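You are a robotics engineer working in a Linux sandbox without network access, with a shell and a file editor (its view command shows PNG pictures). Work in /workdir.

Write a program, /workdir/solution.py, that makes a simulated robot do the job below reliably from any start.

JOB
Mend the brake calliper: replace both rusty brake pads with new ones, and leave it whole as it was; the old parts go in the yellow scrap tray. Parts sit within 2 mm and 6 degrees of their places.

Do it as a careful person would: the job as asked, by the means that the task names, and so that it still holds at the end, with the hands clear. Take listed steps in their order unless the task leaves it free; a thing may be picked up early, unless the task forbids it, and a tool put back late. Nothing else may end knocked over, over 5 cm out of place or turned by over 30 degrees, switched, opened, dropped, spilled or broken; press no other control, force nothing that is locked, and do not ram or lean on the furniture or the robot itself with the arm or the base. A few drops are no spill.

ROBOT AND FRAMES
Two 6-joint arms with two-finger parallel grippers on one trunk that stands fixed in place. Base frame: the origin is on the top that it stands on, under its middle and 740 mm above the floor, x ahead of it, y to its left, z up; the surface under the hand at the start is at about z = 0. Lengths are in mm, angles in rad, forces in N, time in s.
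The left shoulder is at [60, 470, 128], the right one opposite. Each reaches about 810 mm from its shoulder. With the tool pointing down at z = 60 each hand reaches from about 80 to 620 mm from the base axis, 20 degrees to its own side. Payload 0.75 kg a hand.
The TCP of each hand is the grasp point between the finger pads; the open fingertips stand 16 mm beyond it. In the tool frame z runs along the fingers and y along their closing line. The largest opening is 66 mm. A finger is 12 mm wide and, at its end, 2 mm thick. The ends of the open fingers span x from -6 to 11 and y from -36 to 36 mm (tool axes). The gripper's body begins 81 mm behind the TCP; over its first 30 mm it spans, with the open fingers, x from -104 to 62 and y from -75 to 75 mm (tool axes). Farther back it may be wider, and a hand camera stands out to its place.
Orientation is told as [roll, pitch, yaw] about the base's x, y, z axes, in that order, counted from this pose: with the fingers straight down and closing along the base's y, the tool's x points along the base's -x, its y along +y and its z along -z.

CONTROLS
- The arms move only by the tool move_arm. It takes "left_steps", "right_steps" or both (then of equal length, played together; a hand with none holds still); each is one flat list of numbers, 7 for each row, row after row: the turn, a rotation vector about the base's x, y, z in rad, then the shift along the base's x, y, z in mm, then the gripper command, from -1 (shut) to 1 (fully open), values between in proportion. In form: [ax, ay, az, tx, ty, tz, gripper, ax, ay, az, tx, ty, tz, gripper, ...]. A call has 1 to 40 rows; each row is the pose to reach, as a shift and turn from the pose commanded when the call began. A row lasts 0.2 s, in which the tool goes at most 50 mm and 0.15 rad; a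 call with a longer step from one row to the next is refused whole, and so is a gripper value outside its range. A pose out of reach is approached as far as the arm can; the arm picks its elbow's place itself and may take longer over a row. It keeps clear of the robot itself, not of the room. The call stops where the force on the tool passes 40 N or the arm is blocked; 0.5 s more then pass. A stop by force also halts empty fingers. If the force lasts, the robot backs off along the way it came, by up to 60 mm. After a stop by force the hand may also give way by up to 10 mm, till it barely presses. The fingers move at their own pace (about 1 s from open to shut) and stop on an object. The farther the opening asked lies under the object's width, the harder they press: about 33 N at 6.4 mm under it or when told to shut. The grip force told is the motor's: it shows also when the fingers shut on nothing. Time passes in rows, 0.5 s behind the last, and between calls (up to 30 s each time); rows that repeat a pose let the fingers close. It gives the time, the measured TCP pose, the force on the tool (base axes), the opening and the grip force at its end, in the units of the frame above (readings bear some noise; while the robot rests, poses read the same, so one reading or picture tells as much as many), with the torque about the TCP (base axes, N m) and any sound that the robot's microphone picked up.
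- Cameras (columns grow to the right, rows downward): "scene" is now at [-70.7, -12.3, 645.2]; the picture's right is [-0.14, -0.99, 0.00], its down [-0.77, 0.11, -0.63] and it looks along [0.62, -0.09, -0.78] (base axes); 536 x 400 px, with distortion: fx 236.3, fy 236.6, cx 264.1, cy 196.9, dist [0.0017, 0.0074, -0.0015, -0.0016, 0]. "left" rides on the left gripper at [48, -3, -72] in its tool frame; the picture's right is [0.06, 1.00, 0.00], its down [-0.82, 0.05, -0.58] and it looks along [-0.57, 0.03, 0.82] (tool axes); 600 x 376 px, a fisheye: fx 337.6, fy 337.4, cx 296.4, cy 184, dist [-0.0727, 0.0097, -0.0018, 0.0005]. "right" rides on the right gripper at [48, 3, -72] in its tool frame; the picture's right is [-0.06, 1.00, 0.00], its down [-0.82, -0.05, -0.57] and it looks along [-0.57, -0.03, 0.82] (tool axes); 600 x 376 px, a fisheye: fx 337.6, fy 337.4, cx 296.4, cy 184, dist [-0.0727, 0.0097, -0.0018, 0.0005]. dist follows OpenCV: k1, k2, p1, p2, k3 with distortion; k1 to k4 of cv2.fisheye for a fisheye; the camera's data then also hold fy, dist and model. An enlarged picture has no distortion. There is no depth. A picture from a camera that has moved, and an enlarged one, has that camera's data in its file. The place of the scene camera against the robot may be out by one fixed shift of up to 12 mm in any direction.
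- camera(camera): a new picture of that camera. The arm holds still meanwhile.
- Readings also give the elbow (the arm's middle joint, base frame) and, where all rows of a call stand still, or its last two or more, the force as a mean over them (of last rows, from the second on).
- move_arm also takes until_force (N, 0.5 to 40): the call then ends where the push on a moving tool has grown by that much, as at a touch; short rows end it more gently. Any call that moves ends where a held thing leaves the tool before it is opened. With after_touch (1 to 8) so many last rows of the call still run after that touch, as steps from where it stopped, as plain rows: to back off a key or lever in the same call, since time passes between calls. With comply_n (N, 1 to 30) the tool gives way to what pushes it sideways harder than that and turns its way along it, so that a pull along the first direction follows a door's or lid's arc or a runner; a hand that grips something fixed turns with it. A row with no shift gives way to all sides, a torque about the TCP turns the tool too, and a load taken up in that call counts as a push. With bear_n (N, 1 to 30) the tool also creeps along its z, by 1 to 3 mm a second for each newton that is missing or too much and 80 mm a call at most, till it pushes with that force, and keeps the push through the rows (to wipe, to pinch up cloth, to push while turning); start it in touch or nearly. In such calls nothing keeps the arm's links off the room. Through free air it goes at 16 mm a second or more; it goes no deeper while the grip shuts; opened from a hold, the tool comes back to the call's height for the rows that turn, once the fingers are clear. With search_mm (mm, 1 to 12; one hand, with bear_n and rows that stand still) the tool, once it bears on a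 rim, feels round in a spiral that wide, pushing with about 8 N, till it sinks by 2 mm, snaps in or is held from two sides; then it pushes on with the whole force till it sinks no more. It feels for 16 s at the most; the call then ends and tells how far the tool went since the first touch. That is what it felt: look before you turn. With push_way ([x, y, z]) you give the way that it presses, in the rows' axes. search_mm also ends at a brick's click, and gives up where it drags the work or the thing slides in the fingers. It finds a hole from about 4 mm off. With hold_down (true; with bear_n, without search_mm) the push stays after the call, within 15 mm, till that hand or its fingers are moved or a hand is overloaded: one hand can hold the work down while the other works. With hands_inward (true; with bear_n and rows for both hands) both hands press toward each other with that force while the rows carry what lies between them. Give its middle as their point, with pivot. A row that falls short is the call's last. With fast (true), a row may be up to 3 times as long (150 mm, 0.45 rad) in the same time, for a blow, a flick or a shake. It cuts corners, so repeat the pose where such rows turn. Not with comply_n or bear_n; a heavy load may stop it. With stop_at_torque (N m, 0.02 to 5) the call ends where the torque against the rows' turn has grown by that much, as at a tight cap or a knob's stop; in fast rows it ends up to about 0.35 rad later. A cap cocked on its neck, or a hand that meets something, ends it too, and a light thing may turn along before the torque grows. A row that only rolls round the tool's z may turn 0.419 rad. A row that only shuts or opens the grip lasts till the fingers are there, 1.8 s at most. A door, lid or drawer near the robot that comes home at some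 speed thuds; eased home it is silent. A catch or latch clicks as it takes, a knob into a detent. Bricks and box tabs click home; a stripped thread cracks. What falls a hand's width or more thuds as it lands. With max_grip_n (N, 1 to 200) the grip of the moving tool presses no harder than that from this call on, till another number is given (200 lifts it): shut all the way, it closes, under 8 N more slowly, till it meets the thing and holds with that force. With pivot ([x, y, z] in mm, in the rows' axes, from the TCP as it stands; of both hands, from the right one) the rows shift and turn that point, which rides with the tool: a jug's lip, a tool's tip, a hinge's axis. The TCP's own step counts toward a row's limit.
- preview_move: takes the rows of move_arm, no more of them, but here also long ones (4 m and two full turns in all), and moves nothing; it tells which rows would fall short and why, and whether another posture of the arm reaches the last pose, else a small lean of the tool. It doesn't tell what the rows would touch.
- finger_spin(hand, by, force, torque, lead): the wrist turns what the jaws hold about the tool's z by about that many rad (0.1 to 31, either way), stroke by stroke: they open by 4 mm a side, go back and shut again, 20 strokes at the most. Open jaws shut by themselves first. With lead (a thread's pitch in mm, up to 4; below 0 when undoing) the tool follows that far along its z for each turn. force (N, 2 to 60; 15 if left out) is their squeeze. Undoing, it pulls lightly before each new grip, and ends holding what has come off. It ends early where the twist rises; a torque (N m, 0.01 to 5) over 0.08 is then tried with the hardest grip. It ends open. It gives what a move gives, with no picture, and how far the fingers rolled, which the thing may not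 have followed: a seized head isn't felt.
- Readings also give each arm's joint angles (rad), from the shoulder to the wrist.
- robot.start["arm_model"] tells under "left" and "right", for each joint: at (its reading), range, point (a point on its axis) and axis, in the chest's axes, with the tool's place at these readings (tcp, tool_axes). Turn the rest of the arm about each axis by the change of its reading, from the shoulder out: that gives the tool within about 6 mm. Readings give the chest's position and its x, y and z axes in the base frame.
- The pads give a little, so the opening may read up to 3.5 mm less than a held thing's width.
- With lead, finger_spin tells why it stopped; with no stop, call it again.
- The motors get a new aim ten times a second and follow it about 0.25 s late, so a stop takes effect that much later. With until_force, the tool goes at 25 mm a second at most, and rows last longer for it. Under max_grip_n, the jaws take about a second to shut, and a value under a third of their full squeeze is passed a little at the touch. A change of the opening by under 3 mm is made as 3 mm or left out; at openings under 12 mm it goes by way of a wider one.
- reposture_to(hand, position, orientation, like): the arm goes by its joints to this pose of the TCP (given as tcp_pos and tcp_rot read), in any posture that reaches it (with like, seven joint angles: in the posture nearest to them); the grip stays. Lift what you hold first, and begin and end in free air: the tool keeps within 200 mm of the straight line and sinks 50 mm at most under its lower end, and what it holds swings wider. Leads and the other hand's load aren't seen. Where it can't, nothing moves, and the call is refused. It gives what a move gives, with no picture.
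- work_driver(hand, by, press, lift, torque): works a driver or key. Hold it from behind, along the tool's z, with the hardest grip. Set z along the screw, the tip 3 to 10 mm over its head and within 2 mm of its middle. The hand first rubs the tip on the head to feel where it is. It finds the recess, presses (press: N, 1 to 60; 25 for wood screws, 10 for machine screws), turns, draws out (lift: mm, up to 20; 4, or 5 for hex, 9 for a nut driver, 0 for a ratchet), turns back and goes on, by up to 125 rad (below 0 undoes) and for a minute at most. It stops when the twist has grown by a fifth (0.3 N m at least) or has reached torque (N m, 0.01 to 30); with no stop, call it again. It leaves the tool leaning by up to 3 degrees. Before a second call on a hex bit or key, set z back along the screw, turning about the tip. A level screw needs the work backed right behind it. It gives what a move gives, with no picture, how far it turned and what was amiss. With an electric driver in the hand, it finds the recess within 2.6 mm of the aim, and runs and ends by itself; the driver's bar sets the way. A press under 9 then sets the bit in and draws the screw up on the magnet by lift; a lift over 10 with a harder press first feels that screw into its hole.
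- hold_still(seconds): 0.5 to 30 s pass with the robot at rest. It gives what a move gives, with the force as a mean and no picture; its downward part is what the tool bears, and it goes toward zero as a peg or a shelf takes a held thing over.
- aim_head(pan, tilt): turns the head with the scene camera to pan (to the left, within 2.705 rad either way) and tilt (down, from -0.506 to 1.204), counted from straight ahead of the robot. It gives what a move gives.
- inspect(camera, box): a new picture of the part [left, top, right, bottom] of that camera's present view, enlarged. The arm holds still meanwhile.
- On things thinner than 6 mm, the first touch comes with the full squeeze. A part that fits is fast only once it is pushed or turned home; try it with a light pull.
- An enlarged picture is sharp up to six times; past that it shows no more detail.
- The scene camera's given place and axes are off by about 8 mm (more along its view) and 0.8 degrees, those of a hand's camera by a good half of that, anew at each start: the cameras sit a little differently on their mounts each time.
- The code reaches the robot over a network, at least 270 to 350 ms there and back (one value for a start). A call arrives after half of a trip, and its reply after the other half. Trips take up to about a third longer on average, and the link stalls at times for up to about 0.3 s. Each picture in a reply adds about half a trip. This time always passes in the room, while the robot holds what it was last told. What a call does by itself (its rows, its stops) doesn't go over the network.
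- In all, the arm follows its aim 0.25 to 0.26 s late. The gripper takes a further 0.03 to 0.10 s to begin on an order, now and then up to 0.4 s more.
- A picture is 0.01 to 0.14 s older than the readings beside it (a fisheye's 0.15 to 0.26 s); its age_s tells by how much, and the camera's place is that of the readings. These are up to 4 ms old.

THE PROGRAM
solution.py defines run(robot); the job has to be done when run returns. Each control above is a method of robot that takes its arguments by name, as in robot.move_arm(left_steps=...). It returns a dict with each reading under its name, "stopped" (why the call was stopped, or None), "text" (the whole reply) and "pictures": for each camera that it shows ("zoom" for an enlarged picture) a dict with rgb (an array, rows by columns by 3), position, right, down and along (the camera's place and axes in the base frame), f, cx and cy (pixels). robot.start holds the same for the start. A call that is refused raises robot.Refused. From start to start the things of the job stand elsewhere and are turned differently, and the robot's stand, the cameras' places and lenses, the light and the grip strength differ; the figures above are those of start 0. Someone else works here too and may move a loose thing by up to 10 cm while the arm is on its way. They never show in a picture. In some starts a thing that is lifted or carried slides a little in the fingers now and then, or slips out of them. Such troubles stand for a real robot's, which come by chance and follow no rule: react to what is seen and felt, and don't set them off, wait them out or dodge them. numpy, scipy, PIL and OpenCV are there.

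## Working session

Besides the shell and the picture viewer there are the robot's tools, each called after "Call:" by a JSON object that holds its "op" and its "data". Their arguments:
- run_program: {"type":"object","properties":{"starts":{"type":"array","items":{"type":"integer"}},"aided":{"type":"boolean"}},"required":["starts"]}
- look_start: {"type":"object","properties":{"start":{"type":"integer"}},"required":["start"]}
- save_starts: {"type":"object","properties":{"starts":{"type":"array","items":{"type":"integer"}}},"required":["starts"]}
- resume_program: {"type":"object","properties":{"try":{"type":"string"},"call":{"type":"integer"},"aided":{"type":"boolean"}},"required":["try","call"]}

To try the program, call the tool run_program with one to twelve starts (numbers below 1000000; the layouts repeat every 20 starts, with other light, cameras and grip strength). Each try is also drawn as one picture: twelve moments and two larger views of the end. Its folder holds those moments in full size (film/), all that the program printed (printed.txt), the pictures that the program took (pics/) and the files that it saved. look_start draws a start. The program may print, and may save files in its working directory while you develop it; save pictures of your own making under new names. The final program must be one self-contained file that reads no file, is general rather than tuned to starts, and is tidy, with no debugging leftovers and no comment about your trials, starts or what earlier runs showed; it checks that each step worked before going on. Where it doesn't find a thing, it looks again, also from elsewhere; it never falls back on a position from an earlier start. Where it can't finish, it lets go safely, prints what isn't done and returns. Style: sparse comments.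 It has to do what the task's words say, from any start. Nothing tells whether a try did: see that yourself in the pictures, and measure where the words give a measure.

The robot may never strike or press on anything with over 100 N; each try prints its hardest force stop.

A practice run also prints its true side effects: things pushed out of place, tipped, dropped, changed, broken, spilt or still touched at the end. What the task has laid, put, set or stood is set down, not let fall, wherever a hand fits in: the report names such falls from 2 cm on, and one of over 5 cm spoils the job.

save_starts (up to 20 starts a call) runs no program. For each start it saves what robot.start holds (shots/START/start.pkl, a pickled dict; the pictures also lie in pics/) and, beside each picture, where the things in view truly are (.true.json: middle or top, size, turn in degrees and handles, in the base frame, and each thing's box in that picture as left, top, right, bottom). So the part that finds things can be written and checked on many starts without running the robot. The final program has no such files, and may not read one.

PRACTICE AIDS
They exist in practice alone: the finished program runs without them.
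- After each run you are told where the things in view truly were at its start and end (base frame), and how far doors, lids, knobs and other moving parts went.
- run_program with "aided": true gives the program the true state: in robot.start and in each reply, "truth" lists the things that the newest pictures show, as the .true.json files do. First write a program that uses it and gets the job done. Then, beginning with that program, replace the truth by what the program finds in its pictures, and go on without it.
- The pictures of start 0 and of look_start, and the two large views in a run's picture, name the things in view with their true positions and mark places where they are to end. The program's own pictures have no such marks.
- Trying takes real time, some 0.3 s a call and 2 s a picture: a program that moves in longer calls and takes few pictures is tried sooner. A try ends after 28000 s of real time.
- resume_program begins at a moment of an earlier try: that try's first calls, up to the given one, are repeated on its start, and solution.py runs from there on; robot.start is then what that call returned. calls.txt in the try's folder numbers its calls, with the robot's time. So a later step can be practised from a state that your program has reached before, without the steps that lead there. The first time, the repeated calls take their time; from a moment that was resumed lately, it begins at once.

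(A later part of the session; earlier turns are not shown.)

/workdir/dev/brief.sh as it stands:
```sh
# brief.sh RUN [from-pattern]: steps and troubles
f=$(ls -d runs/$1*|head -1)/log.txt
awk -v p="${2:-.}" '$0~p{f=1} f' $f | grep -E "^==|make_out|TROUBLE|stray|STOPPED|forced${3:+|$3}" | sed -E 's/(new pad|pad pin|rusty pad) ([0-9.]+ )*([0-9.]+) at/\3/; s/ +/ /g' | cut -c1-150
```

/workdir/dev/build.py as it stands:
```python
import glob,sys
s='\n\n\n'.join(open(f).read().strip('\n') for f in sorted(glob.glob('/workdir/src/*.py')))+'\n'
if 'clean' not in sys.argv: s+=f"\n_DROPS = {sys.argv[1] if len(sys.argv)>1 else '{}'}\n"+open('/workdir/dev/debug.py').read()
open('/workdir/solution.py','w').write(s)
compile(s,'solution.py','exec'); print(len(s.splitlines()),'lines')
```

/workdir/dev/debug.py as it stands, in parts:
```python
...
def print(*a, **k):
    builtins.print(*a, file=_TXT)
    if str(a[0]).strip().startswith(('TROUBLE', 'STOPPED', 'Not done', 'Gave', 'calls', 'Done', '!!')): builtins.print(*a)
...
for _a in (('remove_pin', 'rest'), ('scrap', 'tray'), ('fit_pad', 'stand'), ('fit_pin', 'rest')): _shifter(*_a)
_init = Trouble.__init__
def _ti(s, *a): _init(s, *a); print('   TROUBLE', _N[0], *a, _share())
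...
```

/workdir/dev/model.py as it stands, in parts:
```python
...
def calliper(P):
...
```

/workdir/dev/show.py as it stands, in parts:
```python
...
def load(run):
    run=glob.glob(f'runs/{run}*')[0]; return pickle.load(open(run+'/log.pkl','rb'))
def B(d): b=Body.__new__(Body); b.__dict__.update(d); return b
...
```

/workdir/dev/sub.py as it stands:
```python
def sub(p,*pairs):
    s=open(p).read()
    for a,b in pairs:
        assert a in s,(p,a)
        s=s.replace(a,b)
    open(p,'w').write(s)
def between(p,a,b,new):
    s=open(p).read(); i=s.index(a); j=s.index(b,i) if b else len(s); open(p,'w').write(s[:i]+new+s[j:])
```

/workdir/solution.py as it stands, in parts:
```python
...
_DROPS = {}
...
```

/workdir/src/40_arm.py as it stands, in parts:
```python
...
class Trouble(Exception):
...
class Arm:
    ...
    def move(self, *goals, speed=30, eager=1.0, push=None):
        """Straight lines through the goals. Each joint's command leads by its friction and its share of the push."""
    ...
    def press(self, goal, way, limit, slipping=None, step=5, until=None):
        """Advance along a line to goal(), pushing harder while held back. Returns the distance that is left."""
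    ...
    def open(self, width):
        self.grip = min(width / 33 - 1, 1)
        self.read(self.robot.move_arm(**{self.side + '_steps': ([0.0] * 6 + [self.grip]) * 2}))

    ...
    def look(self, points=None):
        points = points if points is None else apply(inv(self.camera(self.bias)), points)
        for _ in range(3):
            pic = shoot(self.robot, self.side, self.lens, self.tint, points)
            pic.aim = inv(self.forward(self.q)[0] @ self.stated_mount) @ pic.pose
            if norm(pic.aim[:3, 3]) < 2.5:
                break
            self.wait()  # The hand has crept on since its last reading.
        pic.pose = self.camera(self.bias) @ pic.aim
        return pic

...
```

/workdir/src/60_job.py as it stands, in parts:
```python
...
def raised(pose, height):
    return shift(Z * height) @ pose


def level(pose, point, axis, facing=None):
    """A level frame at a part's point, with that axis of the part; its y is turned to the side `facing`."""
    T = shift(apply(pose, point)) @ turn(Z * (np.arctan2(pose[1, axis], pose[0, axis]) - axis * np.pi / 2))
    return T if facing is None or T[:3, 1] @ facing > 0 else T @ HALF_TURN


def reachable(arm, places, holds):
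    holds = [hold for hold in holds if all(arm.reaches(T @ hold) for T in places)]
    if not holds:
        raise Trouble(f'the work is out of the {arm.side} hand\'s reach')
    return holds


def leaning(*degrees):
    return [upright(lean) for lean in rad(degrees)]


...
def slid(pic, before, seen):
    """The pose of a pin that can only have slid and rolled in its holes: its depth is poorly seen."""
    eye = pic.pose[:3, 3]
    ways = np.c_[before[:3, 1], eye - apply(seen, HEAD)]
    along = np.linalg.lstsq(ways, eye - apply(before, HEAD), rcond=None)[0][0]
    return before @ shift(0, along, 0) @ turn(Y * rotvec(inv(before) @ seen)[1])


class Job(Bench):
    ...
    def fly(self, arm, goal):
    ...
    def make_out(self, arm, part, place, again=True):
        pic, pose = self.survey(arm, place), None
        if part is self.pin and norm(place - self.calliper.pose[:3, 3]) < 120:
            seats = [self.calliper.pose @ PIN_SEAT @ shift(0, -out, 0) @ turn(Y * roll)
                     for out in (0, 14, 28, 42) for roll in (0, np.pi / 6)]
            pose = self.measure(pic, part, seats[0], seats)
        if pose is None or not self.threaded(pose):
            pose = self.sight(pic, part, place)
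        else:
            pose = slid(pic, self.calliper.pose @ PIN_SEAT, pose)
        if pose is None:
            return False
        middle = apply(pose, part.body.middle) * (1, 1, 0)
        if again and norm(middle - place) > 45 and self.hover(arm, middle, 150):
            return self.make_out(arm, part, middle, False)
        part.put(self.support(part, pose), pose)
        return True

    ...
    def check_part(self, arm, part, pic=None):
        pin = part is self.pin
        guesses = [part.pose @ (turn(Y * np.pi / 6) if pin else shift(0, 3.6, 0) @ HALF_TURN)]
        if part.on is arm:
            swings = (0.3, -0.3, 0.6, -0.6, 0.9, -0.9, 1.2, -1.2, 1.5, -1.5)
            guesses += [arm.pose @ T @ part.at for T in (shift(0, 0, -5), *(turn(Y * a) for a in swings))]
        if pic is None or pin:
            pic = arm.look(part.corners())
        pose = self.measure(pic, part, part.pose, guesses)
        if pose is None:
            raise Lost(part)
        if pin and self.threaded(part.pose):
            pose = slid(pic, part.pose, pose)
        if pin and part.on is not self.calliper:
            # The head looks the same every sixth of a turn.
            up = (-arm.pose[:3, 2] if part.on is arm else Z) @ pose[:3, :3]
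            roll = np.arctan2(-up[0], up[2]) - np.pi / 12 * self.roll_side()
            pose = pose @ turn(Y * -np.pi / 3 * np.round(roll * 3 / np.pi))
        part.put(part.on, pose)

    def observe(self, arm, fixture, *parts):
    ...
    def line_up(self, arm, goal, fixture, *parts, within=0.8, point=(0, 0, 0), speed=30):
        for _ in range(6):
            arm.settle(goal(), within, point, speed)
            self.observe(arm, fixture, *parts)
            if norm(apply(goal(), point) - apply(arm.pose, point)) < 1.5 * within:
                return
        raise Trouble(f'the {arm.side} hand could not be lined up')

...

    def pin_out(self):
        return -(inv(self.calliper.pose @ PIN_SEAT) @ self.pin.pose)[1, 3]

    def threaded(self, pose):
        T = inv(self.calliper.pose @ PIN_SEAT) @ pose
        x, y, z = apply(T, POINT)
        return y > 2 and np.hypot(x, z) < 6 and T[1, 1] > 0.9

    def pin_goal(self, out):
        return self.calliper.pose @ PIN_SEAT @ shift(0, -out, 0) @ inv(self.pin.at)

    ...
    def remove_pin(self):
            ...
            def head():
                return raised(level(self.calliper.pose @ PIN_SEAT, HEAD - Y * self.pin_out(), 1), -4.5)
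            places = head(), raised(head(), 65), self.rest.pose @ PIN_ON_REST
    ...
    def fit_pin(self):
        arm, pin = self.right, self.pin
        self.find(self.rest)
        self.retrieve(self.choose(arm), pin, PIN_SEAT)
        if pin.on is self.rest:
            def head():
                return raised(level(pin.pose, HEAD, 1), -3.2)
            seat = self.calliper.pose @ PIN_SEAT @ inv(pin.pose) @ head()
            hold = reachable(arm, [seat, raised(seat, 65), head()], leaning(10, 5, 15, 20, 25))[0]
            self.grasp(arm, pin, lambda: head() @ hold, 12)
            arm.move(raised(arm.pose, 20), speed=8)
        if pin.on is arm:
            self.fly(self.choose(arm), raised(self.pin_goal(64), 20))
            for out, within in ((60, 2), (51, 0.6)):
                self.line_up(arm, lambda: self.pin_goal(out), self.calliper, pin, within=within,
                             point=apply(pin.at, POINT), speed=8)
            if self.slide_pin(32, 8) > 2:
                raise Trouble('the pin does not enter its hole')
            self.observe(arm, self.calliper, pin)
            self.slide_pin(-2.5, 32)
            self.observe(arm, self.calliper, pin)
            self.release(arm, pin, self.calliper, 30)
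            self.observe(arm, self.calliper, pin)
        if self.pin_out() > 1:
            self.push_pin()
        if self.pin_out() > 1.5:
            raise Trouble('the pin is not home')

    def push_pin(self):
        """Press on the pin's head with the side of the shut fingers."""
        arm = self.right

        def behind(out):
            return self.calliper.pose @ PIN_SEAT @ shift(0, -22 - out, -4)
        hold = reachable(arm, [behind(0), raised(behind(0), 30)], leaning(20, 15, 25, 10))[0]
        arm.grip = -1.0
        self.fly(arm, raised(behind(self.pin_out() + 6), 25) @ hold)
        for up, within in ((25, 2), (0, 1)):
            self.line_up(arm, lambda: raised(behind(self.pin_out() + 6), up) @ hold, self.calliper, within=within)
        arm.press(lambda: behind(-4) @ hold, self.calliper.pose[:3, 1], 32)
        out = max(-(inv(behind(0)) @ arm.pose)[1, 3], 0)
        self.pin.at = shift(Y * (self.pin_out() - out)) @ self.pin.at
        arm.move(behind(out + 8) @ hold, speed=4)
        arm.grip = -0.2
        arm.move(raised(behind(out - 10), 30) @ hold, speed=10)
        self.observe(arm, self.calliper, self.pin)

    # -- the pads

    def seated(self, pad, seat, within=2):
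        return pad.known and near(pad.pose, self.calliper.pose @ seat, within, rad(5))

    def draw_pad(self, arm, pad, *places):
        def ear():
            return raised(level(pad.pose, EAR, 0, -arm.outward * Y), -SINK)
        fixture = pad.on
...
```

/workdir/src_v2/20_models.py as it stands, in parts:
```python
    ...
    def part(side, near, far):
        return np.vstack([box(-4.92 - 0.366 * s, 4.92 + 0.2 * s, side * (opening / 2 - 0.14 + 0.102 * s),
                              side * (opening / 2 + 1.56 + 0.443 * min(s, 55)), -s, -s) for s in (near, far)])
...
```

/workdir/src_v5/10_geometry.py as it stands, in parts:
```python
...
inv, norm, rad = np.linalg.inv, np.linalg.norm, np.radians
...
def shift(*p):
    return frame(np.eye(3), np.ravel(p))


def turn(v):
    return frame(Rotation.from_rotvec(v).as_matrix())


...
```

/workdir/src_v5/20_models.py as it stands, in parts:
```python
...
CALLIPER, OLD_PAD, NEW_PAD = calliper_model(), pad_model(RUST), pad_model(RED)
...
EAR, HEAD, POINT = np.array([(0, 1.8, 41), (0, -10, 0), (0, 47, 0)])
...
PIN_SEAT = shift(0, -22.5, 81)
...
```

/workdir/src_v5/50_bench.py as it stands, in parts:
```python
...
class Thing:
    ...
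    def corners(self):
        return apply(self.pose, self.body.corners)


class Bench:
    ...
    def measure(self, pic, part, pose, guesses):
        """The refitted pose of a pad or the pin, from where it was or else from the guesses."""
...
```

```bash
cd /workdir && awk '/== fit_pin/{f=1} f' runs/029_start126/log.txt | sed -n 1,60p | cut -c1-190; bash dev/brief.sh 029_start121 "STOPPED\|TROUBLE\|==\|make_out\|stray" 2>/dev/null | cut -c1-200 | head -32
```

```text
== fit_pin 248
 251 r pin rest True 0.88 tip [  2.  -24.1  61.6] F [ 1.  -0.1  2.6] w 24.6
   252 pad pin 0.97 0.91 0.97 at [  2.8 -12.1  15.7] [ 0.5 29.4  0.3]
 257 r pin rest True 0.89 tip [  3.3 -21.9  35.1] F [ 1.9  0.9 -2. ] w 24.6
   258 pad pin 0.93 0.93 0.93 at [  2.8 -12.   15.8] [ 0.5 29.3  0.3]
 264 r pin rest True 0.81 tip [  2.5 -22.5  11.9] F [-1.   0.8 -0.5] w 24.6
   265 pad pin 0.89 0.87 0.96 at [  2.7 -12.6  17. ] [-0.3 29.6 -0.1]
 268 r pin rest True 0.84 tip [  2.9 -22.4  14.3] F [ 1.8  3.7 -3.3] w 24.6
   269 pad pin 0.90 0.89 0.92 at [  2.6 -12.8  17.2] [-0.5 29.8 -0.1]
 271 r pin rest True 0.86 tip [  3.4 -22.7  15.2] F [ 2.8  4.4 -0.7] w 12.5
   272 pad pin 0.98 0.98 0.97 at [  3.9 -12.   16.6] [ 0.1 30.3 -1. ] in hand [ 0.5 10.8 -0.5] [-9.5 30.5 -3.8]
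 279 r calliper True 0.38 0.70 tip [ -0.5 -91.4  79. ] F [ 0.5 -1.6 -4.4] w 12.5
   280 pad pin 0.77 0.77 0.77 at [ -0.9 -80.3  80.3] [-0.1 -0.7  0.1] in hand [ 0.5 11.2 -0.6] [-9.4 29.7 -3.4]
 291 r calliper True 0.74 tip [  0.7 -84.5  78.4] F [ 3.1  8.3 -2. ] w 12.5
   292 pad pin 0.78 0.78 0.78 at [  0.3 -73.8  79.7] [-0.2  0.4  0.1] in hand [ 0.4 10.8 -0.5] [-9.6 30.  -3.3]
 298 r calliper True 0.75 tip [  0.9 -83.7  80.1] F [ 0.9  3.9 -2.1] w 12.5
   299 pad pin 0.76 0.76 0.75 at [  0.7 -73.2  81.5] [ 0.  -0.1  0.1] in hand [ 0.8 10.6 -0.5] [-9.7 30.  -3.2]
 309 r calliper True 0.74 tip [ -0.1 -83.5  79.4] F [-0.7  2.6  0. ] w 12.5
   310 pad pin 0.75 0.75 0.74 at [  0.  -73.1  80.9] [ 0.3  0.5 -0.2] in hand [ 0.9 10.4 -0.6] [-9.7 30.2 -3.4]
     311 push [ 0.  0. -0.] went [1.8 3.7 2.6] err [ 1.7 -1.3  2.4] F [-2.  -6.8  0.1] w 12.5
     312 push [ 0.  1. -0.] went [ 1.4  0.7 -1.1] err [ 3.7 -4.3  2.3] F [ -2.9 -12.6   1.4] w 12.5
     313 push [ 0.1  4.4 -0. ] went [ 0.6 -0.2 -1.1] err [ 5.6 -5.2  1.7] F [ -1.5 -14.6   2.3] w 12.5
     314 push [0. 0. 0.] went [0.4 0.2 0.3] err [0.4 0.2 0.3] F [1.5 0.5 1.1] w 12.3
   TROUBLE 314 the pin does not enter its hole 
== recover 314
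== fit_pin 317
 322 r calliper True 0.73 tip [  0.6 -93.3  78.9] F [-2.  -7.3 -0.5] w 12.3
   323 pad pin 0.80 0.79 0.75 at [ -0.1 -83.2  81.2] [2.7 1.6 2.3] in hand [ 0.7 10.3  0.6] [-6.3 31.9 -2.1]
 325 r calliper True 0.70 tip [ -0.1 -93.8  79.2] F [-2.  -7.   0.6] w 12.3
   326 pad pin 0.75 0.75 0.74 at [ -0.3 -83.3  80.8] [0.3 0.2 0.1] in hand [ 0.7 10.6  0.2] [-6.2 31.9 -2.1]
 331 r calliper True 0.71 tip [  0.5 -83.5  79.1] F [ 0.7 -0.2  1.5] w 12.3
   332 pad pin 0.75 0.75 0.75 at [  0.2 -72.8  80.5] [-0.   0.1  0.1] in hand [ 0.6 10.8  0.1] [-6.2 32.1 -2.1]
     333 push [ 0.  0. -0.] went [-1.   5.9 -0.5] err [-0.9  0.9 -1. ] F [-2.6 -7.4  0.2] w 12.3
     334 push [ 0.  0. -0.] went [0.8 4.  0.1] err [-0.5 -1.  -1.3] F [-2.1 -7.4 -0.7] w 12.3
     335 push [ 0.   0.8 -0. ] went [0.1 5.7 0.6] err [-0.5  0.7 -1. ] F [-2.1 -7.9 -0.8] w 12.3
     336 push [ 0.   0.3 -0. ] went [ 0.2  4.3 -0.2] err [-0.4 -0.7 -1.3] F [-1.2 -8.8 -1.2] w 12.3
     337 push [0. 0. 0.] went [0. 0. 0.] err [0. 0. 0.] F [-0.5 -3.1  1. ] w 12.3
 338 r calliper True 0.75 tip [  0.6 -63.6  79.2] F [-0.5 -3.1  1. ] w 12.3
   339 pad pin 0.79 0.79 0.80 at [  0.3 -52.9  80.6] [-0.1  0.8  0.4] in hand [ 0.6 10.8  0.1] [-6.2 32.9 -2.2]
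     340 push [ 0.  0. -0.] went [ 0.3  2.7 -1.4] err [ 0.5 -2.3 -1.7] F [ -1.8 -10.2   1.3] w 12.3
     341 push [ 0.   1.9 -0. ] went [ 0.3  1.3 -0.9] err [ 1.  -3.7 -3.4] F [-1.5 -8.2  0.8] w 12.3
     342 push [ 0.1  4.8 -0. ] went [-0.5  3.2  2.6] err [ 0.8 -1.8 -1.9] F [  0.2 -11.3  -1.7] w 12.0
     343 push [ 0.1  6.2 -0. ] went [-0.1  2.9 -0.7] err [ 0.7 -2.1 -2.6] F [ -3.1 -17.8   0.5] w 12.0
     344 push [ 0.1  7.9 -0. ] went [ 0.3  1.9 -0.6] err [ 1.  -3.2 -3.5] F [ -1.8 -20.4  -0.6] w 10.8
   345 pad pin 0.38 0.38 0.38 0.79 at [  0.5 -42.1  79.5] [ -0.8 -32.2  -0.4] in hand [0.6 9.6 0.3] [-6.5  0.6 -0.4]
     346 push [ 0.1 11.4 -0. ] went [-1.6  2.6 -0.3] err [ 0.4 -2.4 -4.3] F [ -7.3 -24.2  -2.6] w 10.8
   347 pad pin 0.87 0.89 0.88 at [ -0.5 -39.7  79. ] [-1.2 -1.1  0. ] in hand [0.6 9.3 0.3] [-6.5  0.6 -0.4]
     348 push [ 0.2 13.5 -0. ] went [-0.8  0.8 -0.3] err [-0.6 -4.2 -4.6] F [ -6.3 -27.6  -1.3] w 10.8
   349 pad pin 0.87 0.87 0.87 at [ -1.2 -39.1  78.7] [-1.2 -0.7 -0.3] in hand [0.6 9.2 0.3] [-6.5  0.1 -0.3]
     350 push [ 0.2 17.  -0. ] went [-0.1  3.3 -0.2] err [-1.2 -1.7 -4.8] F [ -2.  -21.6  -1.1] w 10.8
   351 pad pin 0.87 0.87 0.87 at [ -1.3 -35.7  78.5] [-1.2 -0.4 -0.3] in hand [0.6 9.2 0.3] [-6.5 -0.  -0.3]
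     352 push [ 0.2 18.3 -0. ] went [0.6 5.4 0.5] err [-1.2  0.4 -4.3] F [ -6.3 -29.4  -4.7] w 10.9
   353 pad pin 0.93 0.93 0.94 at [ -0.8 -29.9  79.1] [-0.8  0.1 -0.1] in hand [0.6 9.7 0.3] [-6.5  0.4 -0.4]
     354 push [ 0.2 17.6 -0. ] went [-0.2  5.9  0.2] err [-1.9  1.  -4.1] F [ -7.  -30.   -1.5] w 10.8
   355 pad pin 0.91 0.91 0.90 at [ -1.1 -24.5  79.3] [-0.6  0.1 -0.2] in hand [0.6 9.2 0.3] [-6.5  0.4 -0.4]
   SOUND 356 snap
     356 push [ 0.2 17.3 -0. ] went [ 0.1  3.2 -0. ] err [-2.3 -1.8 -4.1] F [ -7.7 -33.6  -1.8] w 10.8
     357 push [0. 0. 0.] went [-0.   0.4  0.2] err [-0.   0.4  0.2] F [ -5.5 -11.8  -2.9] w 10.8
 358 r calliper True 0.74 tip [ -0.4 -30.7  78.6] F [ -5.5 -11.8  -2.9] w 10.8
   359 pad pin 0.96 0.95 0.97 at [  0.2 -21.9  79.8] [-1.2  0.3 -0.4] in hand [0.6 8.9 0.4] [-6.5  0.4 -0.4]
== remove_pin 12
== scrap 84
== lay 111
 123 make_out left rusty pad [278.2 207.7 0. ] True [281.5 200.9 3.9] [ -0.6 126.4 127. ] scrap tray [0.51, 0.68]
== scrap 123
 STOPPED 147 move_arm stopped in row 6 (left hand): the held thing left the tool; the commanded pose is now the measured one
 TROUBLE 147 stopped in row 6 (left hand): the held thing left the tool; the commanded pose is now the measured one 
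== recover 147
== scrap 150
 154 make_out left rusty pad [379.2 50. 0. ] True [362.9 67.7 12.9] [ -51.7 89.3 -113.1] None [0.78, 0.84]
 154 make_out left rusty pad [288.5 105.9 0. ] True [362.9 67.7 12.9] [ -51.7 89.3 -113.1] None [0.78, 0.84]
== pick_up 154
 stray grasp 20 [393. 40.1 12.9] [-26.5 -0.8 59.3] room 13.4
== lay 186
 197 make_out left rusty pad [275.3 157.9 0. ] True [274.5 130.9 16.5] [-91.7 -0.2 -0.6] scrap tray [0.74, 0.74]
== fit_pad 197
 STOPPED 216 move_arm stopped in row 5 (right hand): the held thing left the tool; the commanded pose is now the measured one
 TROUBLE 216 stopped in row 5 (right hand): the held thing left the tool; the commanded pose is now the measured one 
== recover 216
== fit_pad 220
 224 make_out right new pad [ 411.1 -196. 0. ] True [ 417.7 -170.4 17.8] [ 8.7 -118.7 115.5] None [0.93, 0.93]
 224 make_out right new pad [ 339.2 -132.4 0. ] True [ 417.7 -170.4 17.8] [ 8.7 -118.7 115.5] None [0.93, 0.93]
== pick_up 224
 stray grasp 28 [ 394.5 -183.1 17.3] [-20.9 -16.4 71.3] room 2.5
== lay 248
 262 make_out right new pad [155.8 -81.5 0. ] True [181.9 -81. 11. ] [-72.5 -66.4 67.4] None [0.91, 0.91]
== pick_up 262
 stray grasp 20 [141. -78.5 4.7] [ -1.2 -1.1 -93.6] room 11.3
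== straighten 291
== fit_pad 322
== fit_pin 392
== push_pin 454
```

```bash
cd /workdir && cat > /tmp/t.py <<'E'
import sys; sys.path.insert(0,'dev')
from show import *
import re
np.set_printoptions(suppress=True,precision=1)
for run in sorted(glob.glob('runs/02[789]_*')):
    D=pickle.load(open(run+'/log.pkl','rb'))
    M=[f for f in D['fits'] if f[1]=='measure' and len(f[2]['shape'])==2]
    if not M: continue
    ns=sorted({f[0] for f in M})
    res=[]
    for n in ns[-3:] if '121' in run else ns[-1:]:
        f=max([f for f in M if f[0]==n],key=lambda f:f[5][1])
        C=[U for o,U in f[4] if abs(np.ptp(B(o).corners[:,2])-np.ptp(CALLIPER.corners[:,2]))<2][0]
        class P: pose=np.eye(4)
        seat=C@PIN_SEAT
        res.append(f'{n} {f[5][1]:.2f} raw {(inv(seat)@f[5][0])[:3,3]} slid {(inv(seat)@slid(P,seat,f[5][0]))[1,3]:.1f}')
    print(run[5:],*res)
E
python3 /tmp/t.py
```

```text
027_start63 308 0.77 raw [-0.6  0.9 -1. ] slid 0.2
027_start67 309 0.84 raw [-1.5  1.   1.1] slid 1.8
027_start69 324 0.88 raw [ 0.6  0.8 -1.1] slid 0.1
027_start70 317 0.71 raw [-0.3  1.  -1.5] slid 0.1
027_start72 330 0.82 raw [ 0.6  0.7 -1.1] slid -0.1
027_start83 306 0.85 raw [-0.2  0.8 -0.8] slid 0.3
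027_start96 332 0.84 raw [-0.4  0.8 -1. ] slid 0.1
028_start100 325 0.85 raw [-0.6 -0.3  1.3] slid 0.3
028_start102 352 0.94 raw [-0.1 -0.4 -0.8] slid -0.9
028_start104 330 0.85 raw [-0.3 -0.3  0.8] slid -0.1
028_start105 359 0.97 raw [-0.2 -0.2  0.6] slid -0.0
028_start107 318 0.82 raw [ -1.1 -19.8   1.3] slid -18.5
028_start111 326 0.78 raw [ 0.6  0.9 -1.5] slid 0.1
028_start112 311 0.86 raw [ 0.3  0.6 -0.4] slid 0.1
028_start63 366 0.79 raw [ 0.4 -0.1  1.3] slid 0.6
028_start72 349 0.81 raw [ 0.5  1.1 -1.6] slid 0.1
028_start91 375 0.89 raw [ 0.4  0.9 -0.8] slid 0.4
029_start105 311 0.80 raw [-0.2  0.3 -0.9] slid -0.3
029_start107 389 0.99 raw [-0.1 -0.1  0.9] slid 0.3
029_start113 329 0.98 raw [-0.  -0.  -0.4] slid -0.2
029_start116 296 0.78 raw [-0.4  0.8 -0.5] slid 0.3
029_start118 348 0.77 raw [-0.6  1.1 -1.6] slid 0.0
029_start119 351 0.75 raw [ 0.5  0.9 -1.1] slid -0.1
029_start121 577 0.94 raw [-0.2 -0.1  0.8] slid 0.2 601 0.95 raw [-0.1 -0.2  0.6] slid 0.4 620 0.99 raw [-0.1 -0.1  0.4] slid 0.3
029_start123 313 0.78 raw [-0.2  0.7 -0.7] slid 0.2
029_start126 363 0.90 raw [-0.3  0.3 -0.7] slid -0.0
029_start129 329 0.85 raw [ 0.5  0.9 -1.3] slid 0.0
```

```bash
cd /workdir && cat > /tmp/e.py <<'E'
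import sys; sys.path.insert(0,'dev')
from sub import *
sub('src/60_job.py',
("""            seats = [self.calliper.pose @ PIN_SEAT @ shift(0, -out, 0) @ turn(Y * roll)
                     for out in (0, 14, 28, 42) for roll in (0, np.pi / 6)]
            pose = self.measure(pic, part, seats[0], seats)
""","""            pose = self.measure(pic, part, self.pin_at(0), self.pin_places())
"""),
("pose = slid(pic, self.calliper.pose @ PIN_SEAT, pose)","pose = slid(pic, self.pin_at(0), pose)"),
("""        if part.on is arm:
            swings""","""        if pin and part.on is self.calliper:
            guesses += self.pin_places()
        if part.on is arm:
            swings"""),
("pose = slid(pic, part.pose, pose)","pose = slid(pic, part.pose if part.on is arm else self.pin_at(0), pose)"),
("""    def pin_out(self):
        return -(inv(self.calliper.pose @ PIN_SEAT) @ self.pin.pose)[1, 3]
""","""    def pin_at(self, out):
        return self.calliper.pose @ PIN_SEAT @ shift(0, -out, 0)

    def pin_places(self):
        return [self.pin_at(out) @ turn(Y * roll) for out in (0, 14, 28, 42) for roll in (0, np.pi / 6)]

    def pin_out(self):
        return -(inv(self.pin_at(0)) @ self.pin.pose)[1, 3]
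"""),
("T = inv(self.calliper.pose @ PIN_SEAT) @ pose\n","T = inv(self.pin_at(0)) @ pose\n"),
("return self.calliper.pose @ PIN_SEAT @ shift(0, -out, 0) @ inv(self.pin.at)","return self.pin_at(out) @ inv(self.pin.at)"),
("level(self.calliper.pose @ PIN_SEAT, HEAD - Y * self.pin_out(), 1)","level(self.pin_at(self.pin_out()), HEAD, 1)"),
("seat = self.calliper.pose @ PIN_SEAT @ inv(pin.pose) @ head()","seat = self.pin_at(0) @ inv(pin.pose) @ head()"),
("""        if self.pin_out() > 1:
            self.push_pin()
""","""        for _ in range(3):
            if self.pin_out() > 1:
                self.push_pin()
"""),
)
between('src/60_job.py','    def push_pin(self):','    # -- the pads','''    def push_pin(self):
        """Press on the pin's head with the sides of the fingers, for as long as they stay on it."""
        def behind(out):
            return self.pin_at(out) @ shift(2.5, -22, -5.5)

        def astray():
            return norm((inv(behind(0)) @ arm.pose)[[0, 2], 3]) > 6

        arm, start = self.right, self.pin_out() + 6
        hold = reachable(arm, [behind(0), raised(behind(0), 30)], leaning(20, 15, 25, 10))[0]
        arm.grip = 5 / 33 - 1
        self.fly(arm, raised(behind(start), 25) @ hold)
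        for up, within in ((25, 2), (0, 1)):
            self.line_up(arm, lambda: raised(behind(start), up) @ hold, self.calliper, within=within)
        arm.press(lambda: behind(-4) @ hold, self.calliper.pose[:3, 1], 32, astray, until='snap')
        out = max(-(inv(behind(0)) @ arm.pose)[1, 3], 0)
        self.pin.at = shift(Y * (self.pin_out() - out)) @ self.pin.at
        arm.move(behind(out + 8) @ hold, speed=4)
        arm.grip = -0.2
        arm.move(raised(behind(out - 10), 30) @ hold, speed=10)
        self.observe(arm, self.calliper, self.pin)

''')
E
cat dev/sub.py; python3 /tmp/e.py && python3 dev/build.py && awk 'length>120' src/*.py; grep -n "def push_pin" -A26 src/60_job.py | tail -8
```

```text
def sub(p,*pairs):
    s=open(p).read()
    for a,b in pairs:
        assert a in s,(p,a)
        s=s.replace(a,b)
    open(p,'w').write(s)
def between(p,a,b,new):
    s=open(p).read(); i=s.index(a); j=s.index(b,i) if b else len(s); open(p,'w').write(s[:i]+new+s[j:])
1560 lines
462-        arm.move(raised(behind(out - 10), 30) @ hold, speed=10)
463-        self.observe(arm, self.calliper, self.pin)
464-
465-    # -- the pads
466-
467-    def seated(self, pad, seat, within=2):
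468-        return pad.known and near(pad.pose, self.calliper.pose @ seat, within, rad(5))
469-
```

```bash
cd /workdir && cat > /tmp/e.py <<'E'
import sys; sys.path.insert(0,'dev')
from sub import *
sub('src/60_job.py',
("""        arm.move(behind(out + 8) @ hold, speed=4)
        arm.grip = -0.2
        arm.move(raised(behind(out - 10), 30) @ hold, speed=10)
""","""        arm.move(shift(-5 * way) @ arm.pose, speed=4)
        arm.grip = -0.2
        arm.move(raised(arm.pose, 18), raised(behind(out - 10), 32) @ hold, speed=10)
"""),
("arm, start = self.right, self.pin_out() + 6","arm, start, way = self.right, self.pin_out() + 6, self.calliper.pose[:3, 1]"),
("behind(-4) @ hold, self.calliper.pose[:3, 1], 32","behind(-4) @ hold, way, 32"),
)
sub('dev/debug.py',("_init = Trouble.__init__","""_sp = Job.slide_pin
Job.slide_pin = lambda s, out, limit: _sp(s, 18 if out < 0 and _DROPS.get('early') else out, limit)
_init = Trouble.__init__"""))
E
python3 /tmp/e.py && python3 dev/build.py "{'early':1}" && awk 'length>120' src/*.py
```

```text
1562 lines
```

Call:
{"op": "run_program", "data": {"starts": [107,121,123,132,134,131]}}

```text
start 107: the program ran to its end; ended at 501 s after 323 calls; force stops 0; side effects: none; picture: runs/030_start107/film.png
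truly, at the start (base frame, mm): new brake pad middle [331.0, -221.0, 31.0], turned 93.0 degrees; new brake pad middle [333.0, -268.0, 31.0], turned -87.0 degrees; pad pin middle [295.0, -27.0, 81.0], turned -90.0 degrees; rusty brake pad middle [295.0, -14.0, 66.0], turned 90.0 degrees; rusty brake pad middle [295.0, -26.0, 66.0], turned -90.0 degrees; yellow scrap tray top [275.0, 200.0, 4.0], turned -90.0 degrees; scrap tray middle [275.0, 200.0, 14.0], turned -90.0 degrees; pad stand middle [332.0, -244.0, 10.0], turned -87.0 degrees; pin rest middle [225.0, -206.0, 7.0], turned -90.0 degrees; leaflet middle [533.0, -109.0, 133.0], turned -96.0 degrees; slide guide middle [374.0, -550.0, 9.0], turned 0.0 degrees; roller weight middle [304.0, -566.0, 16.0], turned -180.0 degrees; roller weight middle [247.0, -566.0, 16.0], turned 0.0 degrees; slide guide middle [374.0, -600.0, 9.0], turned 0.0 degrees; roller weight middle [304.0, -610.0, 16.0], turned -180.0 degrees; roller weight middle [247.0, -610.0, 16.0], turned 0.0 degrees
truly, at the end (base frame, mm): new brake pad middle [295.0, -14.0, 66.0], turned 90.0 degrees; new brake pad middle [295.0, -26.0, 66.0], turned -90.0 degrees; pad pin middle [295.0, -27.0, 81.0], turned 1.0 degrees; rusty brake pad middle [275.0, 232.0, 8.0], turned 96.0 degrees; rusty brake pad middle [275.0, 163.0, 8.0], turned -156.0 degrees; yellow scrap tray top [275.0, 200.0, 4.0], turned -90.0 degrees; roller weight middle [247.0, -566.0, 16.0], turned 0.0 degrees; roller weight middle [304.0, -566.0, 16.0], turned -180.0 degrees; roller weight middle [247.0, -610.0, 16.0], turned 0.0 degrees; slide guide middle [374.0, -550.0, 9.0], turned 0.0 degrees; roller weight middle [304.0, -610.0, 16.0], turned -180.0 degrees; roller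 board middle [275.0, -610.0, 4.0], turned -90.0 degrees; pad stand middle [331.0, -244.0, 10.0], turned -87.0 degrees; scrap tray middle [275.0, 200.0, 14.0], turned -90.0 degrees; pin rest middle [225.0, -205.0, 7.0], turned -90.0 degrees; slide guide middle [374.0, -600.0, 9.0], turned 0.0 degrees
Done.
calls 323 pictures 105

start 121: the program ran to its end; ended at 523 s after 356 calls; force stops 0; side effects: none; picture: runs/030_start121/film.png
truly, at the start (base frame, mm): new brake pad middle [355.0, -171.0, 31.0], turned 92.0 degrees; new brake pad middle [357.0, -219.0, 31.0], turned -88.0 degrees; pad pin middle [295.0, -27.0, 81.0], turned -90.0 degrees; rusty brake pad middle [295.0, -14.0, 66.0], turned 90.0 degrees; rusty brake pad middle [295.0, -26.0, 66.0], turned -90.0 degrees; yellow scrap tray top [275.0, 200.0, 4.0], turned -90.0 degrees; scrap tray middle [275.0, 200.0, 14.0], turned -90.0 degrees; pad stand middle [356.0, -195.0, 10.0], turned -88.0 degrees; pin rest middle [225.0, -206.0, 7.0], turned -90.0 degrees; leaflet middle [548.0, -105.0, 133.0], turned -85.0 degrees; slide guide middle [374.0, -550.0, 9.0], turned 0.0 degrees
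truly, at the end (base frame, mm): new brake pad middle [296.0, -14.0, 66.0], turned 90.0 degrees; new brake pad middle [295.0, -26.0, 66.0], turned -90.0 degrees; pad pin middle [295.0, -27.0, 81.0], turned 0.0 degrees; rusty brake pad middle [278.0, 227.0, 8.0], turned 111.0 degrees; rusty brake pad middle [275.0, 163.0, 8.0], turned 154.0 degrees; yellow scrap tray top [275.0, 200.0, 4.0], turned -90.0 degrees; roller weight middle [247.0, -566.0, 16.0], turned 0.0 degrees; roller weight middle [304.0, -566.0, 16.0], turned -180.0 degrees; roller weight middle [247.0, -610.0, 16.0], turned 0.0 degrees; slide guide middle [374.0, -550.0, 9.0], turned 0.0 degrees; roller weight middle [304.0, -610.0, 16.0], turned -180.0 degrees; roller board middle [275.0, -610.0, 4.0], turned -90.0 degrees; pin rest middle [225.0, -206.0, 7.0], turned -90.0 degrees; slide guide middle [374.0, -600.0, 9.0], turned 0.0 degrees; roller weight middle [247.0, -654.0, 16.0], turned 0.0 degrees; scrap tray middle [275.0, 200.0, 14.0], turned -90.0 degrees
Done.
calls 356 pictures 107

start 123: the program ran to its end; ended at 463 s after 318 calls; force stops 0; side effects: none; picture: runs/030_start123/film.png
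truly, at the start (base frame, mm): new brake pad middle [197.0, -232.0, 31.0], turned 66.0 degrees; new brake pad middle [178.0, -275.0, 31.0], turned -114.0 degrees; pad pin middle [145.0, -77.0, 81.0], turned -90.0 degrees; rusty brake pad middle [145.0, -64.0, 66.0], turned 90.0 degrees; rusty brake pad middle [145.0, -76.0, 66.0], turned -90.0 degrees; yellow scrap tray top [125.0, 150.0, 4.0], turned -90.0 degrees; leaflet middle [371.0, -180.0, 133.0], turned -90.0 degrees; spring bolt middle [175.0, 635.0, 15.0], turned -90.0 degrees; spring bolt middle [135.0, 635.0, 15.0], turned -90.0 degrees; pad stand middle [188.0, -253.0, 10.0], turned -114.0 degrees; bolt block middle [115.0, 635.0, 8.0], turned -90.0 degrees; spring bolt middle [95.0, 635.0, 15.0], turned -90.0 degrees; slide guide middle [223.0, -600.0, 9.0], turned 0.0 degrees; steel plate middle [210.0, 745.0, 13.0], turned -90.0 degrees; spring bolt middle [55.0, 635.0, 15.0], turned -90.0 degrees; plate rest middle [210.0, 745.0, 6.0], turned -90.0 degrees
truly, at the end (base frame, mm): new brake pad middle [145.0, -64.0, 66.0], turned 90.0 degrees; new brake pad middle [145.0, -76.0, 66.0], turned -90.0 degrees; pad pin middle [145.0, -77.0, 81.0], turned -2.0 degrees; rusty brake pad middle [125.0, 180.0, 8.0], turned -81.0 degrees; rusty brake pad middle [125.0, 121.0, 8.0], turned 90.0 degrees; yellow scrap tray top [125.0, 150.0, 4.0], turned -90.0 degrees; slide guide middle [223.0, -600.0, 9.0], turned 0.0 degrees; pad stand middle [187.0, -255.0, 10.0], turned -114.0 degrees; roller weight middle [154.0, -616.0, 16.0], turned -180.0 degrees; spring bolt middle [175.0, 635.0, 15.0], turned -90.0 degrees; slide guide middle [223.0, -650.0, 9.0], turned 0.0 degrees; roller weight middle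 [96.0, -616.0, 16.0], turned 0.0 degrees; spring bolt middle [135.0, 635.0, 15.0], turned -90.0 degrees; leaflet middle [371.0, -180.0, 133.0], turned -90.0 degrees; pin rest middle [72.0, -256.0, 7.0], turned -90.0 degrees; roller weight middle [154.0, -660.0, 16.0], turned -180.0 degrees
Done.
calls 318 pictures 96

start 132: the program ran to its end; ended at 519 s after 362 calls; force stops 0; side effects: none; picture: runs/030_start132/film.png
truly, at the start (base frame, mm): new brake pad middle [370.0, -291.0, 31.0], turned 81.0 degrees; new brake pad middle [362.0, -338.0, 31.0], turned -99.0 degrees; pad pin middle [345.0, -77.0, 81.0], turned -90.0 degrees; rusty brake pad middle [345.0, -64.0, 66.0], turned 90.0 degrees; rusty brake pad middle [345.0, -76.0, 66.0], turned -90.0 degrees; yellow scrap tray top [325.0, 150.0, 4.0], turned -90.0 degrees; pad stand middle [366.0, -314.0, 10.0], turned -99.0 degrees; pin rest middle [275.0, -256.0, 7.0], turned -90.0 degrees; scrap tray middle [325.0, 150.0, 14.0], turned -90.0 degrees; leaflet middle [590.0, -93.0, 133.0], turned -84.0 degrees; slide guide middle [423.0, -600.0, 9.0], turned 0.0 degrees; roller weight middle [354.0, -616.0, 16.0], turned -180.0 degrees; roller weight middle [296.0, -616.0, 16.0], turned 0.0 degrees
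truly, at the end (base frame, mm): new brake pad middle [346.0, -64.0, 65.0], turned 90.0 degrees; new brake pad middle [345.0, -76.0, 66.0], turned -90.0 degrees; pad pin middle [345.0, -78.0, 81.0], turned -167.0 degrees; rusty brake pad middle [325.0, 178.0, 8.0], turned 73.0 degrees; rusty brake pad middle [326.0, 113.0, 8.0], turned -101.0 degrees; yellow scrap tray top [325.0, 150.0, 4.0], turned -90.0 degrees; pad stand middle [366.0, -315.0, 10.0], turned -99.0 degrees; pin rest middle [277.0, -255.0, 7.0], turned -90.0 degrees; spring bolt middle [255.0, 635.0, 15.0], turned -90.0 degrees; spring bolt middle [295.0, 635.0, 15.0], turned -90.0 degrees; roller weight middle [296.0, -616.0, 16.0], turned 0.0 degrees; bolt block middle [315.0, 635.0, 8.0], turned -90.0 degrees; spring bolt middle [335.0, 635.0, 15.0], turned -90.0 degrees; roller weight middle [354.0, -616.0, 16.0], turned -180.0 degrees; spring bolt middle [375.0, 635.0, 15.0], turned -90.0 degrees; roller weight middle [296.0, -660.0, 16.0], turned 0.0 degrees
Done.
calls 362 pictures 103

start 134: the program ran to its end; ended at 590 s after 385 calls; force stops 0; side effects: none; picture: runs/030_start134/film.png
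truly, at the start (base frame, mm): new brake pad middle [286.0, -48.0, 31.0], turned 102.0 degrees; new brake pad middle [296.0, -95.0, 31.0], turned -78.0 degrees; pad pin middle [245.0, 73.0, 81.0], turned -90.0 degrees; rusty brake pad middle [245.0, 86.0, 66.0], turned 90.0 degrees; rusty brake pad middle [245.0, 74.0, 66.0], turned -90.0 degrees; yellow scrap tray top [225.0, 300.0, 4.0], turned -90.0 degrees; leaflet middle [464.0, -40.0, 133.0], turned -95.0 degrees; pad stand middle [291.0, -71.0, 10.0], turned -78.0 degrees; pin rest middle [175.0, -106.0, 7.0], turned -90.0 degrees; scrap tray middle [225.0, 300.0, 14.0], turned -90.0 degrees
truly, at the end (base frame, mm): new brake pad middle [244.0, 86.0, 66.0], turned 90.0 degrees; new brake pad middle [245.0, 74.0, 66.0], turned -90.0 degrees; pad pin middle [245.0, 73.0, 81.0], turned 139.0 degrees; rusty brake pad middle [224.0, 338.0, 8.0], turned 90.0 degrees; rusty brake pad middle [224.0, 268.0, 8.0], turned -101.0 degrees; yellow scrap tray top [225.0, 300.0, 4.0], turned -90.0 degrees; roller weight middle [254.0, -466.0, 16.0], turned -180.0 degrees; roller weight middle [196.0, -466.0, 16.0], turned 0.0 degrees; roller weight middle [254.0, -510.0, 16.0], turned -180.0 degrees; roller weight middle [196.0, -510.0, 16.0], turned 0.0 degrees; slide guide middle [323.0, -450.0, 9.0], turned 0.0 degrees; roller board middle [225.0, -510.0, 4.0], turned -90.0 degrees; scrap tray middle [225.0, 300.0, 14.0], turned -90.0 degrees; slide guide middle [323.0, -500.0, 9.0], turned 0.0 degrees; roller weight middle [254.0, -554.0, 16.0], turned -180.0 degrees; roller weight middle [196.0, -554.0, 16.0], turned 0.0 degrees
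   STOPPED 121 move_arm stopped in row 6 (left hand): the held thing left the tool; the commanded pose is now the measured one
   TROUBLE 121 stopped in row 6 (left hand): the held thing left the tool; the commanded pose is now the measured one 
Done.
calls 385 pictures 114

start 131: the program ran to its end; ended at 644 s after 463 calls; force stops 0; side effects: none; picture: runs/030_start131/film.png
truly, at the start (base frame, mm): new brake pad middle [368.0, -190.0, 31.0], turned 98.0 degrees; new brake pad middle [374.0, -237.0, 31.0], turned -82.0 degrees; pad pin middle [345.0, 23.0, 81.0], turned -90.0 degrees; rusty brake pad middle [345.0, 36.0, 66.0], turned 90.0 degrees; rusty brake pad middle [345.0, 24.0, 66.0], turned -90.0 degrees; yellow scrap tray top [325.0, 250.0, 4.0], turned -90.0 degrees; scrap tray middle [325.0, 250.0, 14.0], turned -90.0 degrees; pin rest middle [275.0, -156.0, 7.0], turned -90.0 degrees; pad stand middle [371.0, -214.0, 10.0], turned -82.0 degrees; leaflet middle [568.0, -98.0, 133.0], turned -89.0 degrees
truly, at the end (base frame, mm): new brake pad middle [345.0, 36.0, 65.0], turned 90.0 degrees; new brake pad middle [345.0, 24.0, 66.0], turned -90.0 degrees; pad pin middle [345.0, 23.0, 81.0], turned -180.0 degrees; rusty brake pad middle [325.0, 285.0, 8.0], turned 67.0 degrees; rusty brake pad middle [323.0, 214.0, 8.0], turned -73.0 degrees; yellow scrap tray top [325.0, 250.0, 4.0], turned -90.0 degrees; roller weight middle [297.0, -516.0, 16.0], turned 0.0 degrees; roller weight middle [297.0, -560.0, 16.0], turned 0.0 degrees; roller weight middle [354.0, -516.0, 16.0], turned -180.0 degrees; roller board middle [325.0, -560.0, 4.0], turned -90.0 degrees; roller weight middle [354.0, -560.0, 16.0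], turned -180.0 degrees; roller weight middle [297.0, -604.0, 16.0], turned 0.0 degrees; scrap tray middle [325.0, 250.0, 14.0], turned -90.0 degrees; slide guide middle [424.0, -500.0, 9.0], turned 0.0 degrees; roller weight middle [354.0, -604.0, 16.0], turned -180.0 degrees; slide guide middle [424.0, -550.0, 9.0], turned 0.0 degrees
Done.
calls 463 pictures 133
```

```bash
cd /workdir; for s in 107 121 123 132 134 131; do echo "--- $s"; awk '/== push_pin/{f=1} f' runs/030_start$s/log.txt | grep -v "calliper True" | sed -E 's/ +/ /g; s/ w [0-9.]+$//; s/push \[ ?[-0-9.]+ ([-0-9.]+) [^]]*\]/p\1/; s/ err \[[^]]*\]//' | awk '/ p[0-9]/{ if ($2=="p0."||$2+0==0 && length($2)<5) next } {print}' | cut -c1-110 | tail -n 24; done
```

```text
--- 107
== push_pin 299
 309 p10.9 went [-0. 0.2 -0. ] F [ 0.5 -15.4 -3.6]
 310 p14.7 went [-0. 0.1 -0. ] F [ 0.4 -16.4 -2.6]
 311 p18.6 went [-1.2 3. 0.7] F [ -1.3 -21.6 -5.2]
 312 p20.3 went [-0.1 -0. -0. ] F [ -2.8 -27.1 -3.8]
 313 p24.3 went [-0.3 3.5 -0.4] F [ -1.9 -27.5 -4.4]
 314 p25.5 went [0.3 5.6 0.1] F [ -3. -26.9 -4.5]
 SOUND 316 snap
 316 p24.4 went [-0.3 2.6 -0.6] F [ -4.5 -35.2 -2.4]
 321 pad pin 0.78 0.78 0.79 at [ 0. -22.3 81. ] [ 0. -0.7 0. ]
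== withdraw 321
Done.
calls 323 pictures 105
--- 121
== push_pin 331
 344 p10.9 went [ 0.6 0.4 -0.1] F [ 1.8 -13.5 -3.7]
 345 p14.6 went [-0.5 0.3 0.1] F [ 5.1 -14.2 -2.9]
 346 p18.3 went [-0.9 1. 0.2] F [ 0.2 -21.3 -6.1]
 347 p21.6 went [ 0.3 1.2 -0.1] F [ 0.3 -25.9 -8.1]
 348 p24.6 went [-4.3 10.3 6.7] F [ 2.3 -20.5 -1.8]
 SOUND 349 snap
 349 p20.5 went [ 1.6 6.7 -5. ] F [ -3. -26.3 -0.8]
 354 pad pin 0.36 0.34 0.40 0.75 at [ 0. -22.5 81. ] [ -0. -23.9 -0. ]
== withdraw 354
Done.
calls 356 pictures 107
--- 123
== push_pin 294
 307 p10.8 went [-0.6 0.5 1.4] F [ -3.1 -18. -5.3]
 308 p14.4 went [0.5 2.2 1. ] F [ -0.3 -13. -6.1]
 309 p16.6 went [-0.6 2.9 -0.2] F [ 0.1 -20.3 -4.7]
 310 p18.3 went [0.3 3.2 0. ] F [ -1.2 -20.5 -2.9]
 SOUND 311 snap
 311 p19.7 went [ 0.8 10.4 6.7] F [ -0.3 -16.6 -0.7]
 316 pad pin 0.52 0.45 0.51 0.94 at [ 0. -22.4 81. ] [ 0. -14.6 0. ]
== withdraw 316
Done.
calls 318 pictures 96
--- 132
== push_pin 332
 352 p11.9 went [-0.8 2.7 2.4] F [ -4.4 -17.3 -6.5]
 353 p13.7 went [-1.1 3.7 -0.5] F [ -3.9 -19.1 -2.4]
 354 p14.8 went [-0. 4.7 -0.1] F [ -5.1 -20.2 -4.4]
 SOUND 355 snap
 360 pad pin 1.00 0.88 1.00 at [ 0. -23.3 81. ] [-0. 1.5 -0. ]
== withdraw 360
Done.
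calls 362 pictures 103
--- 134
== push_pin 361
 373 p10.5 went [-0.3 0.4 0.2] F [ -0.5 -16.2 -4.4]
 374 p14.2 went [-0.8 1.1 0.9] F [ -1.3 -22.8 -4.3]
 375 p17.3 went [-3. 4.5 4. ] F [ -2.4 -24. -2.6]
 376 p17.7 went [-0.2 3.6 -3.9] F [ -2.3 -26.5 -0.8]
 377 p18.8 went [0.8 5.6 0.7] F [ -3.7 -28.4 -3.3]
 SOUND 378 snap
 378 p18.4 went [-0.1 5.6 0.4] F [ -3. -28.8 -2.3]
 383 pad pin 0.79 0.82 0.91 at [ -0. -22.8 81. ] [0. 0.9 0. ]
== withdraw 383
Done.
calls 385 pictures 114
--- 131
== push_pin 439
 452 p11.1 went [-0. 0.6 0.2] F [ -5. -18. -1.2]
 453 p14.6 went [-0.5 1.9 0.7] F [ -5.4 -22.8 -2.8]
 454 p17.1 went [-1.6 6.6 -0.4] F [ -6.8 -24.8 -2.7]
 455 p15.8 went [ 1.4 7.3 -0.2] F [ -6.9 -26.3 -2.2]
 SOUND 456 snap
 461 pad pin 0.87 0.73 0.89 at [ -0. -22.4 81. ] [ -0. -36.4 -0. ]
== withdraw 461
Done.
calls 463 pictures 133
```

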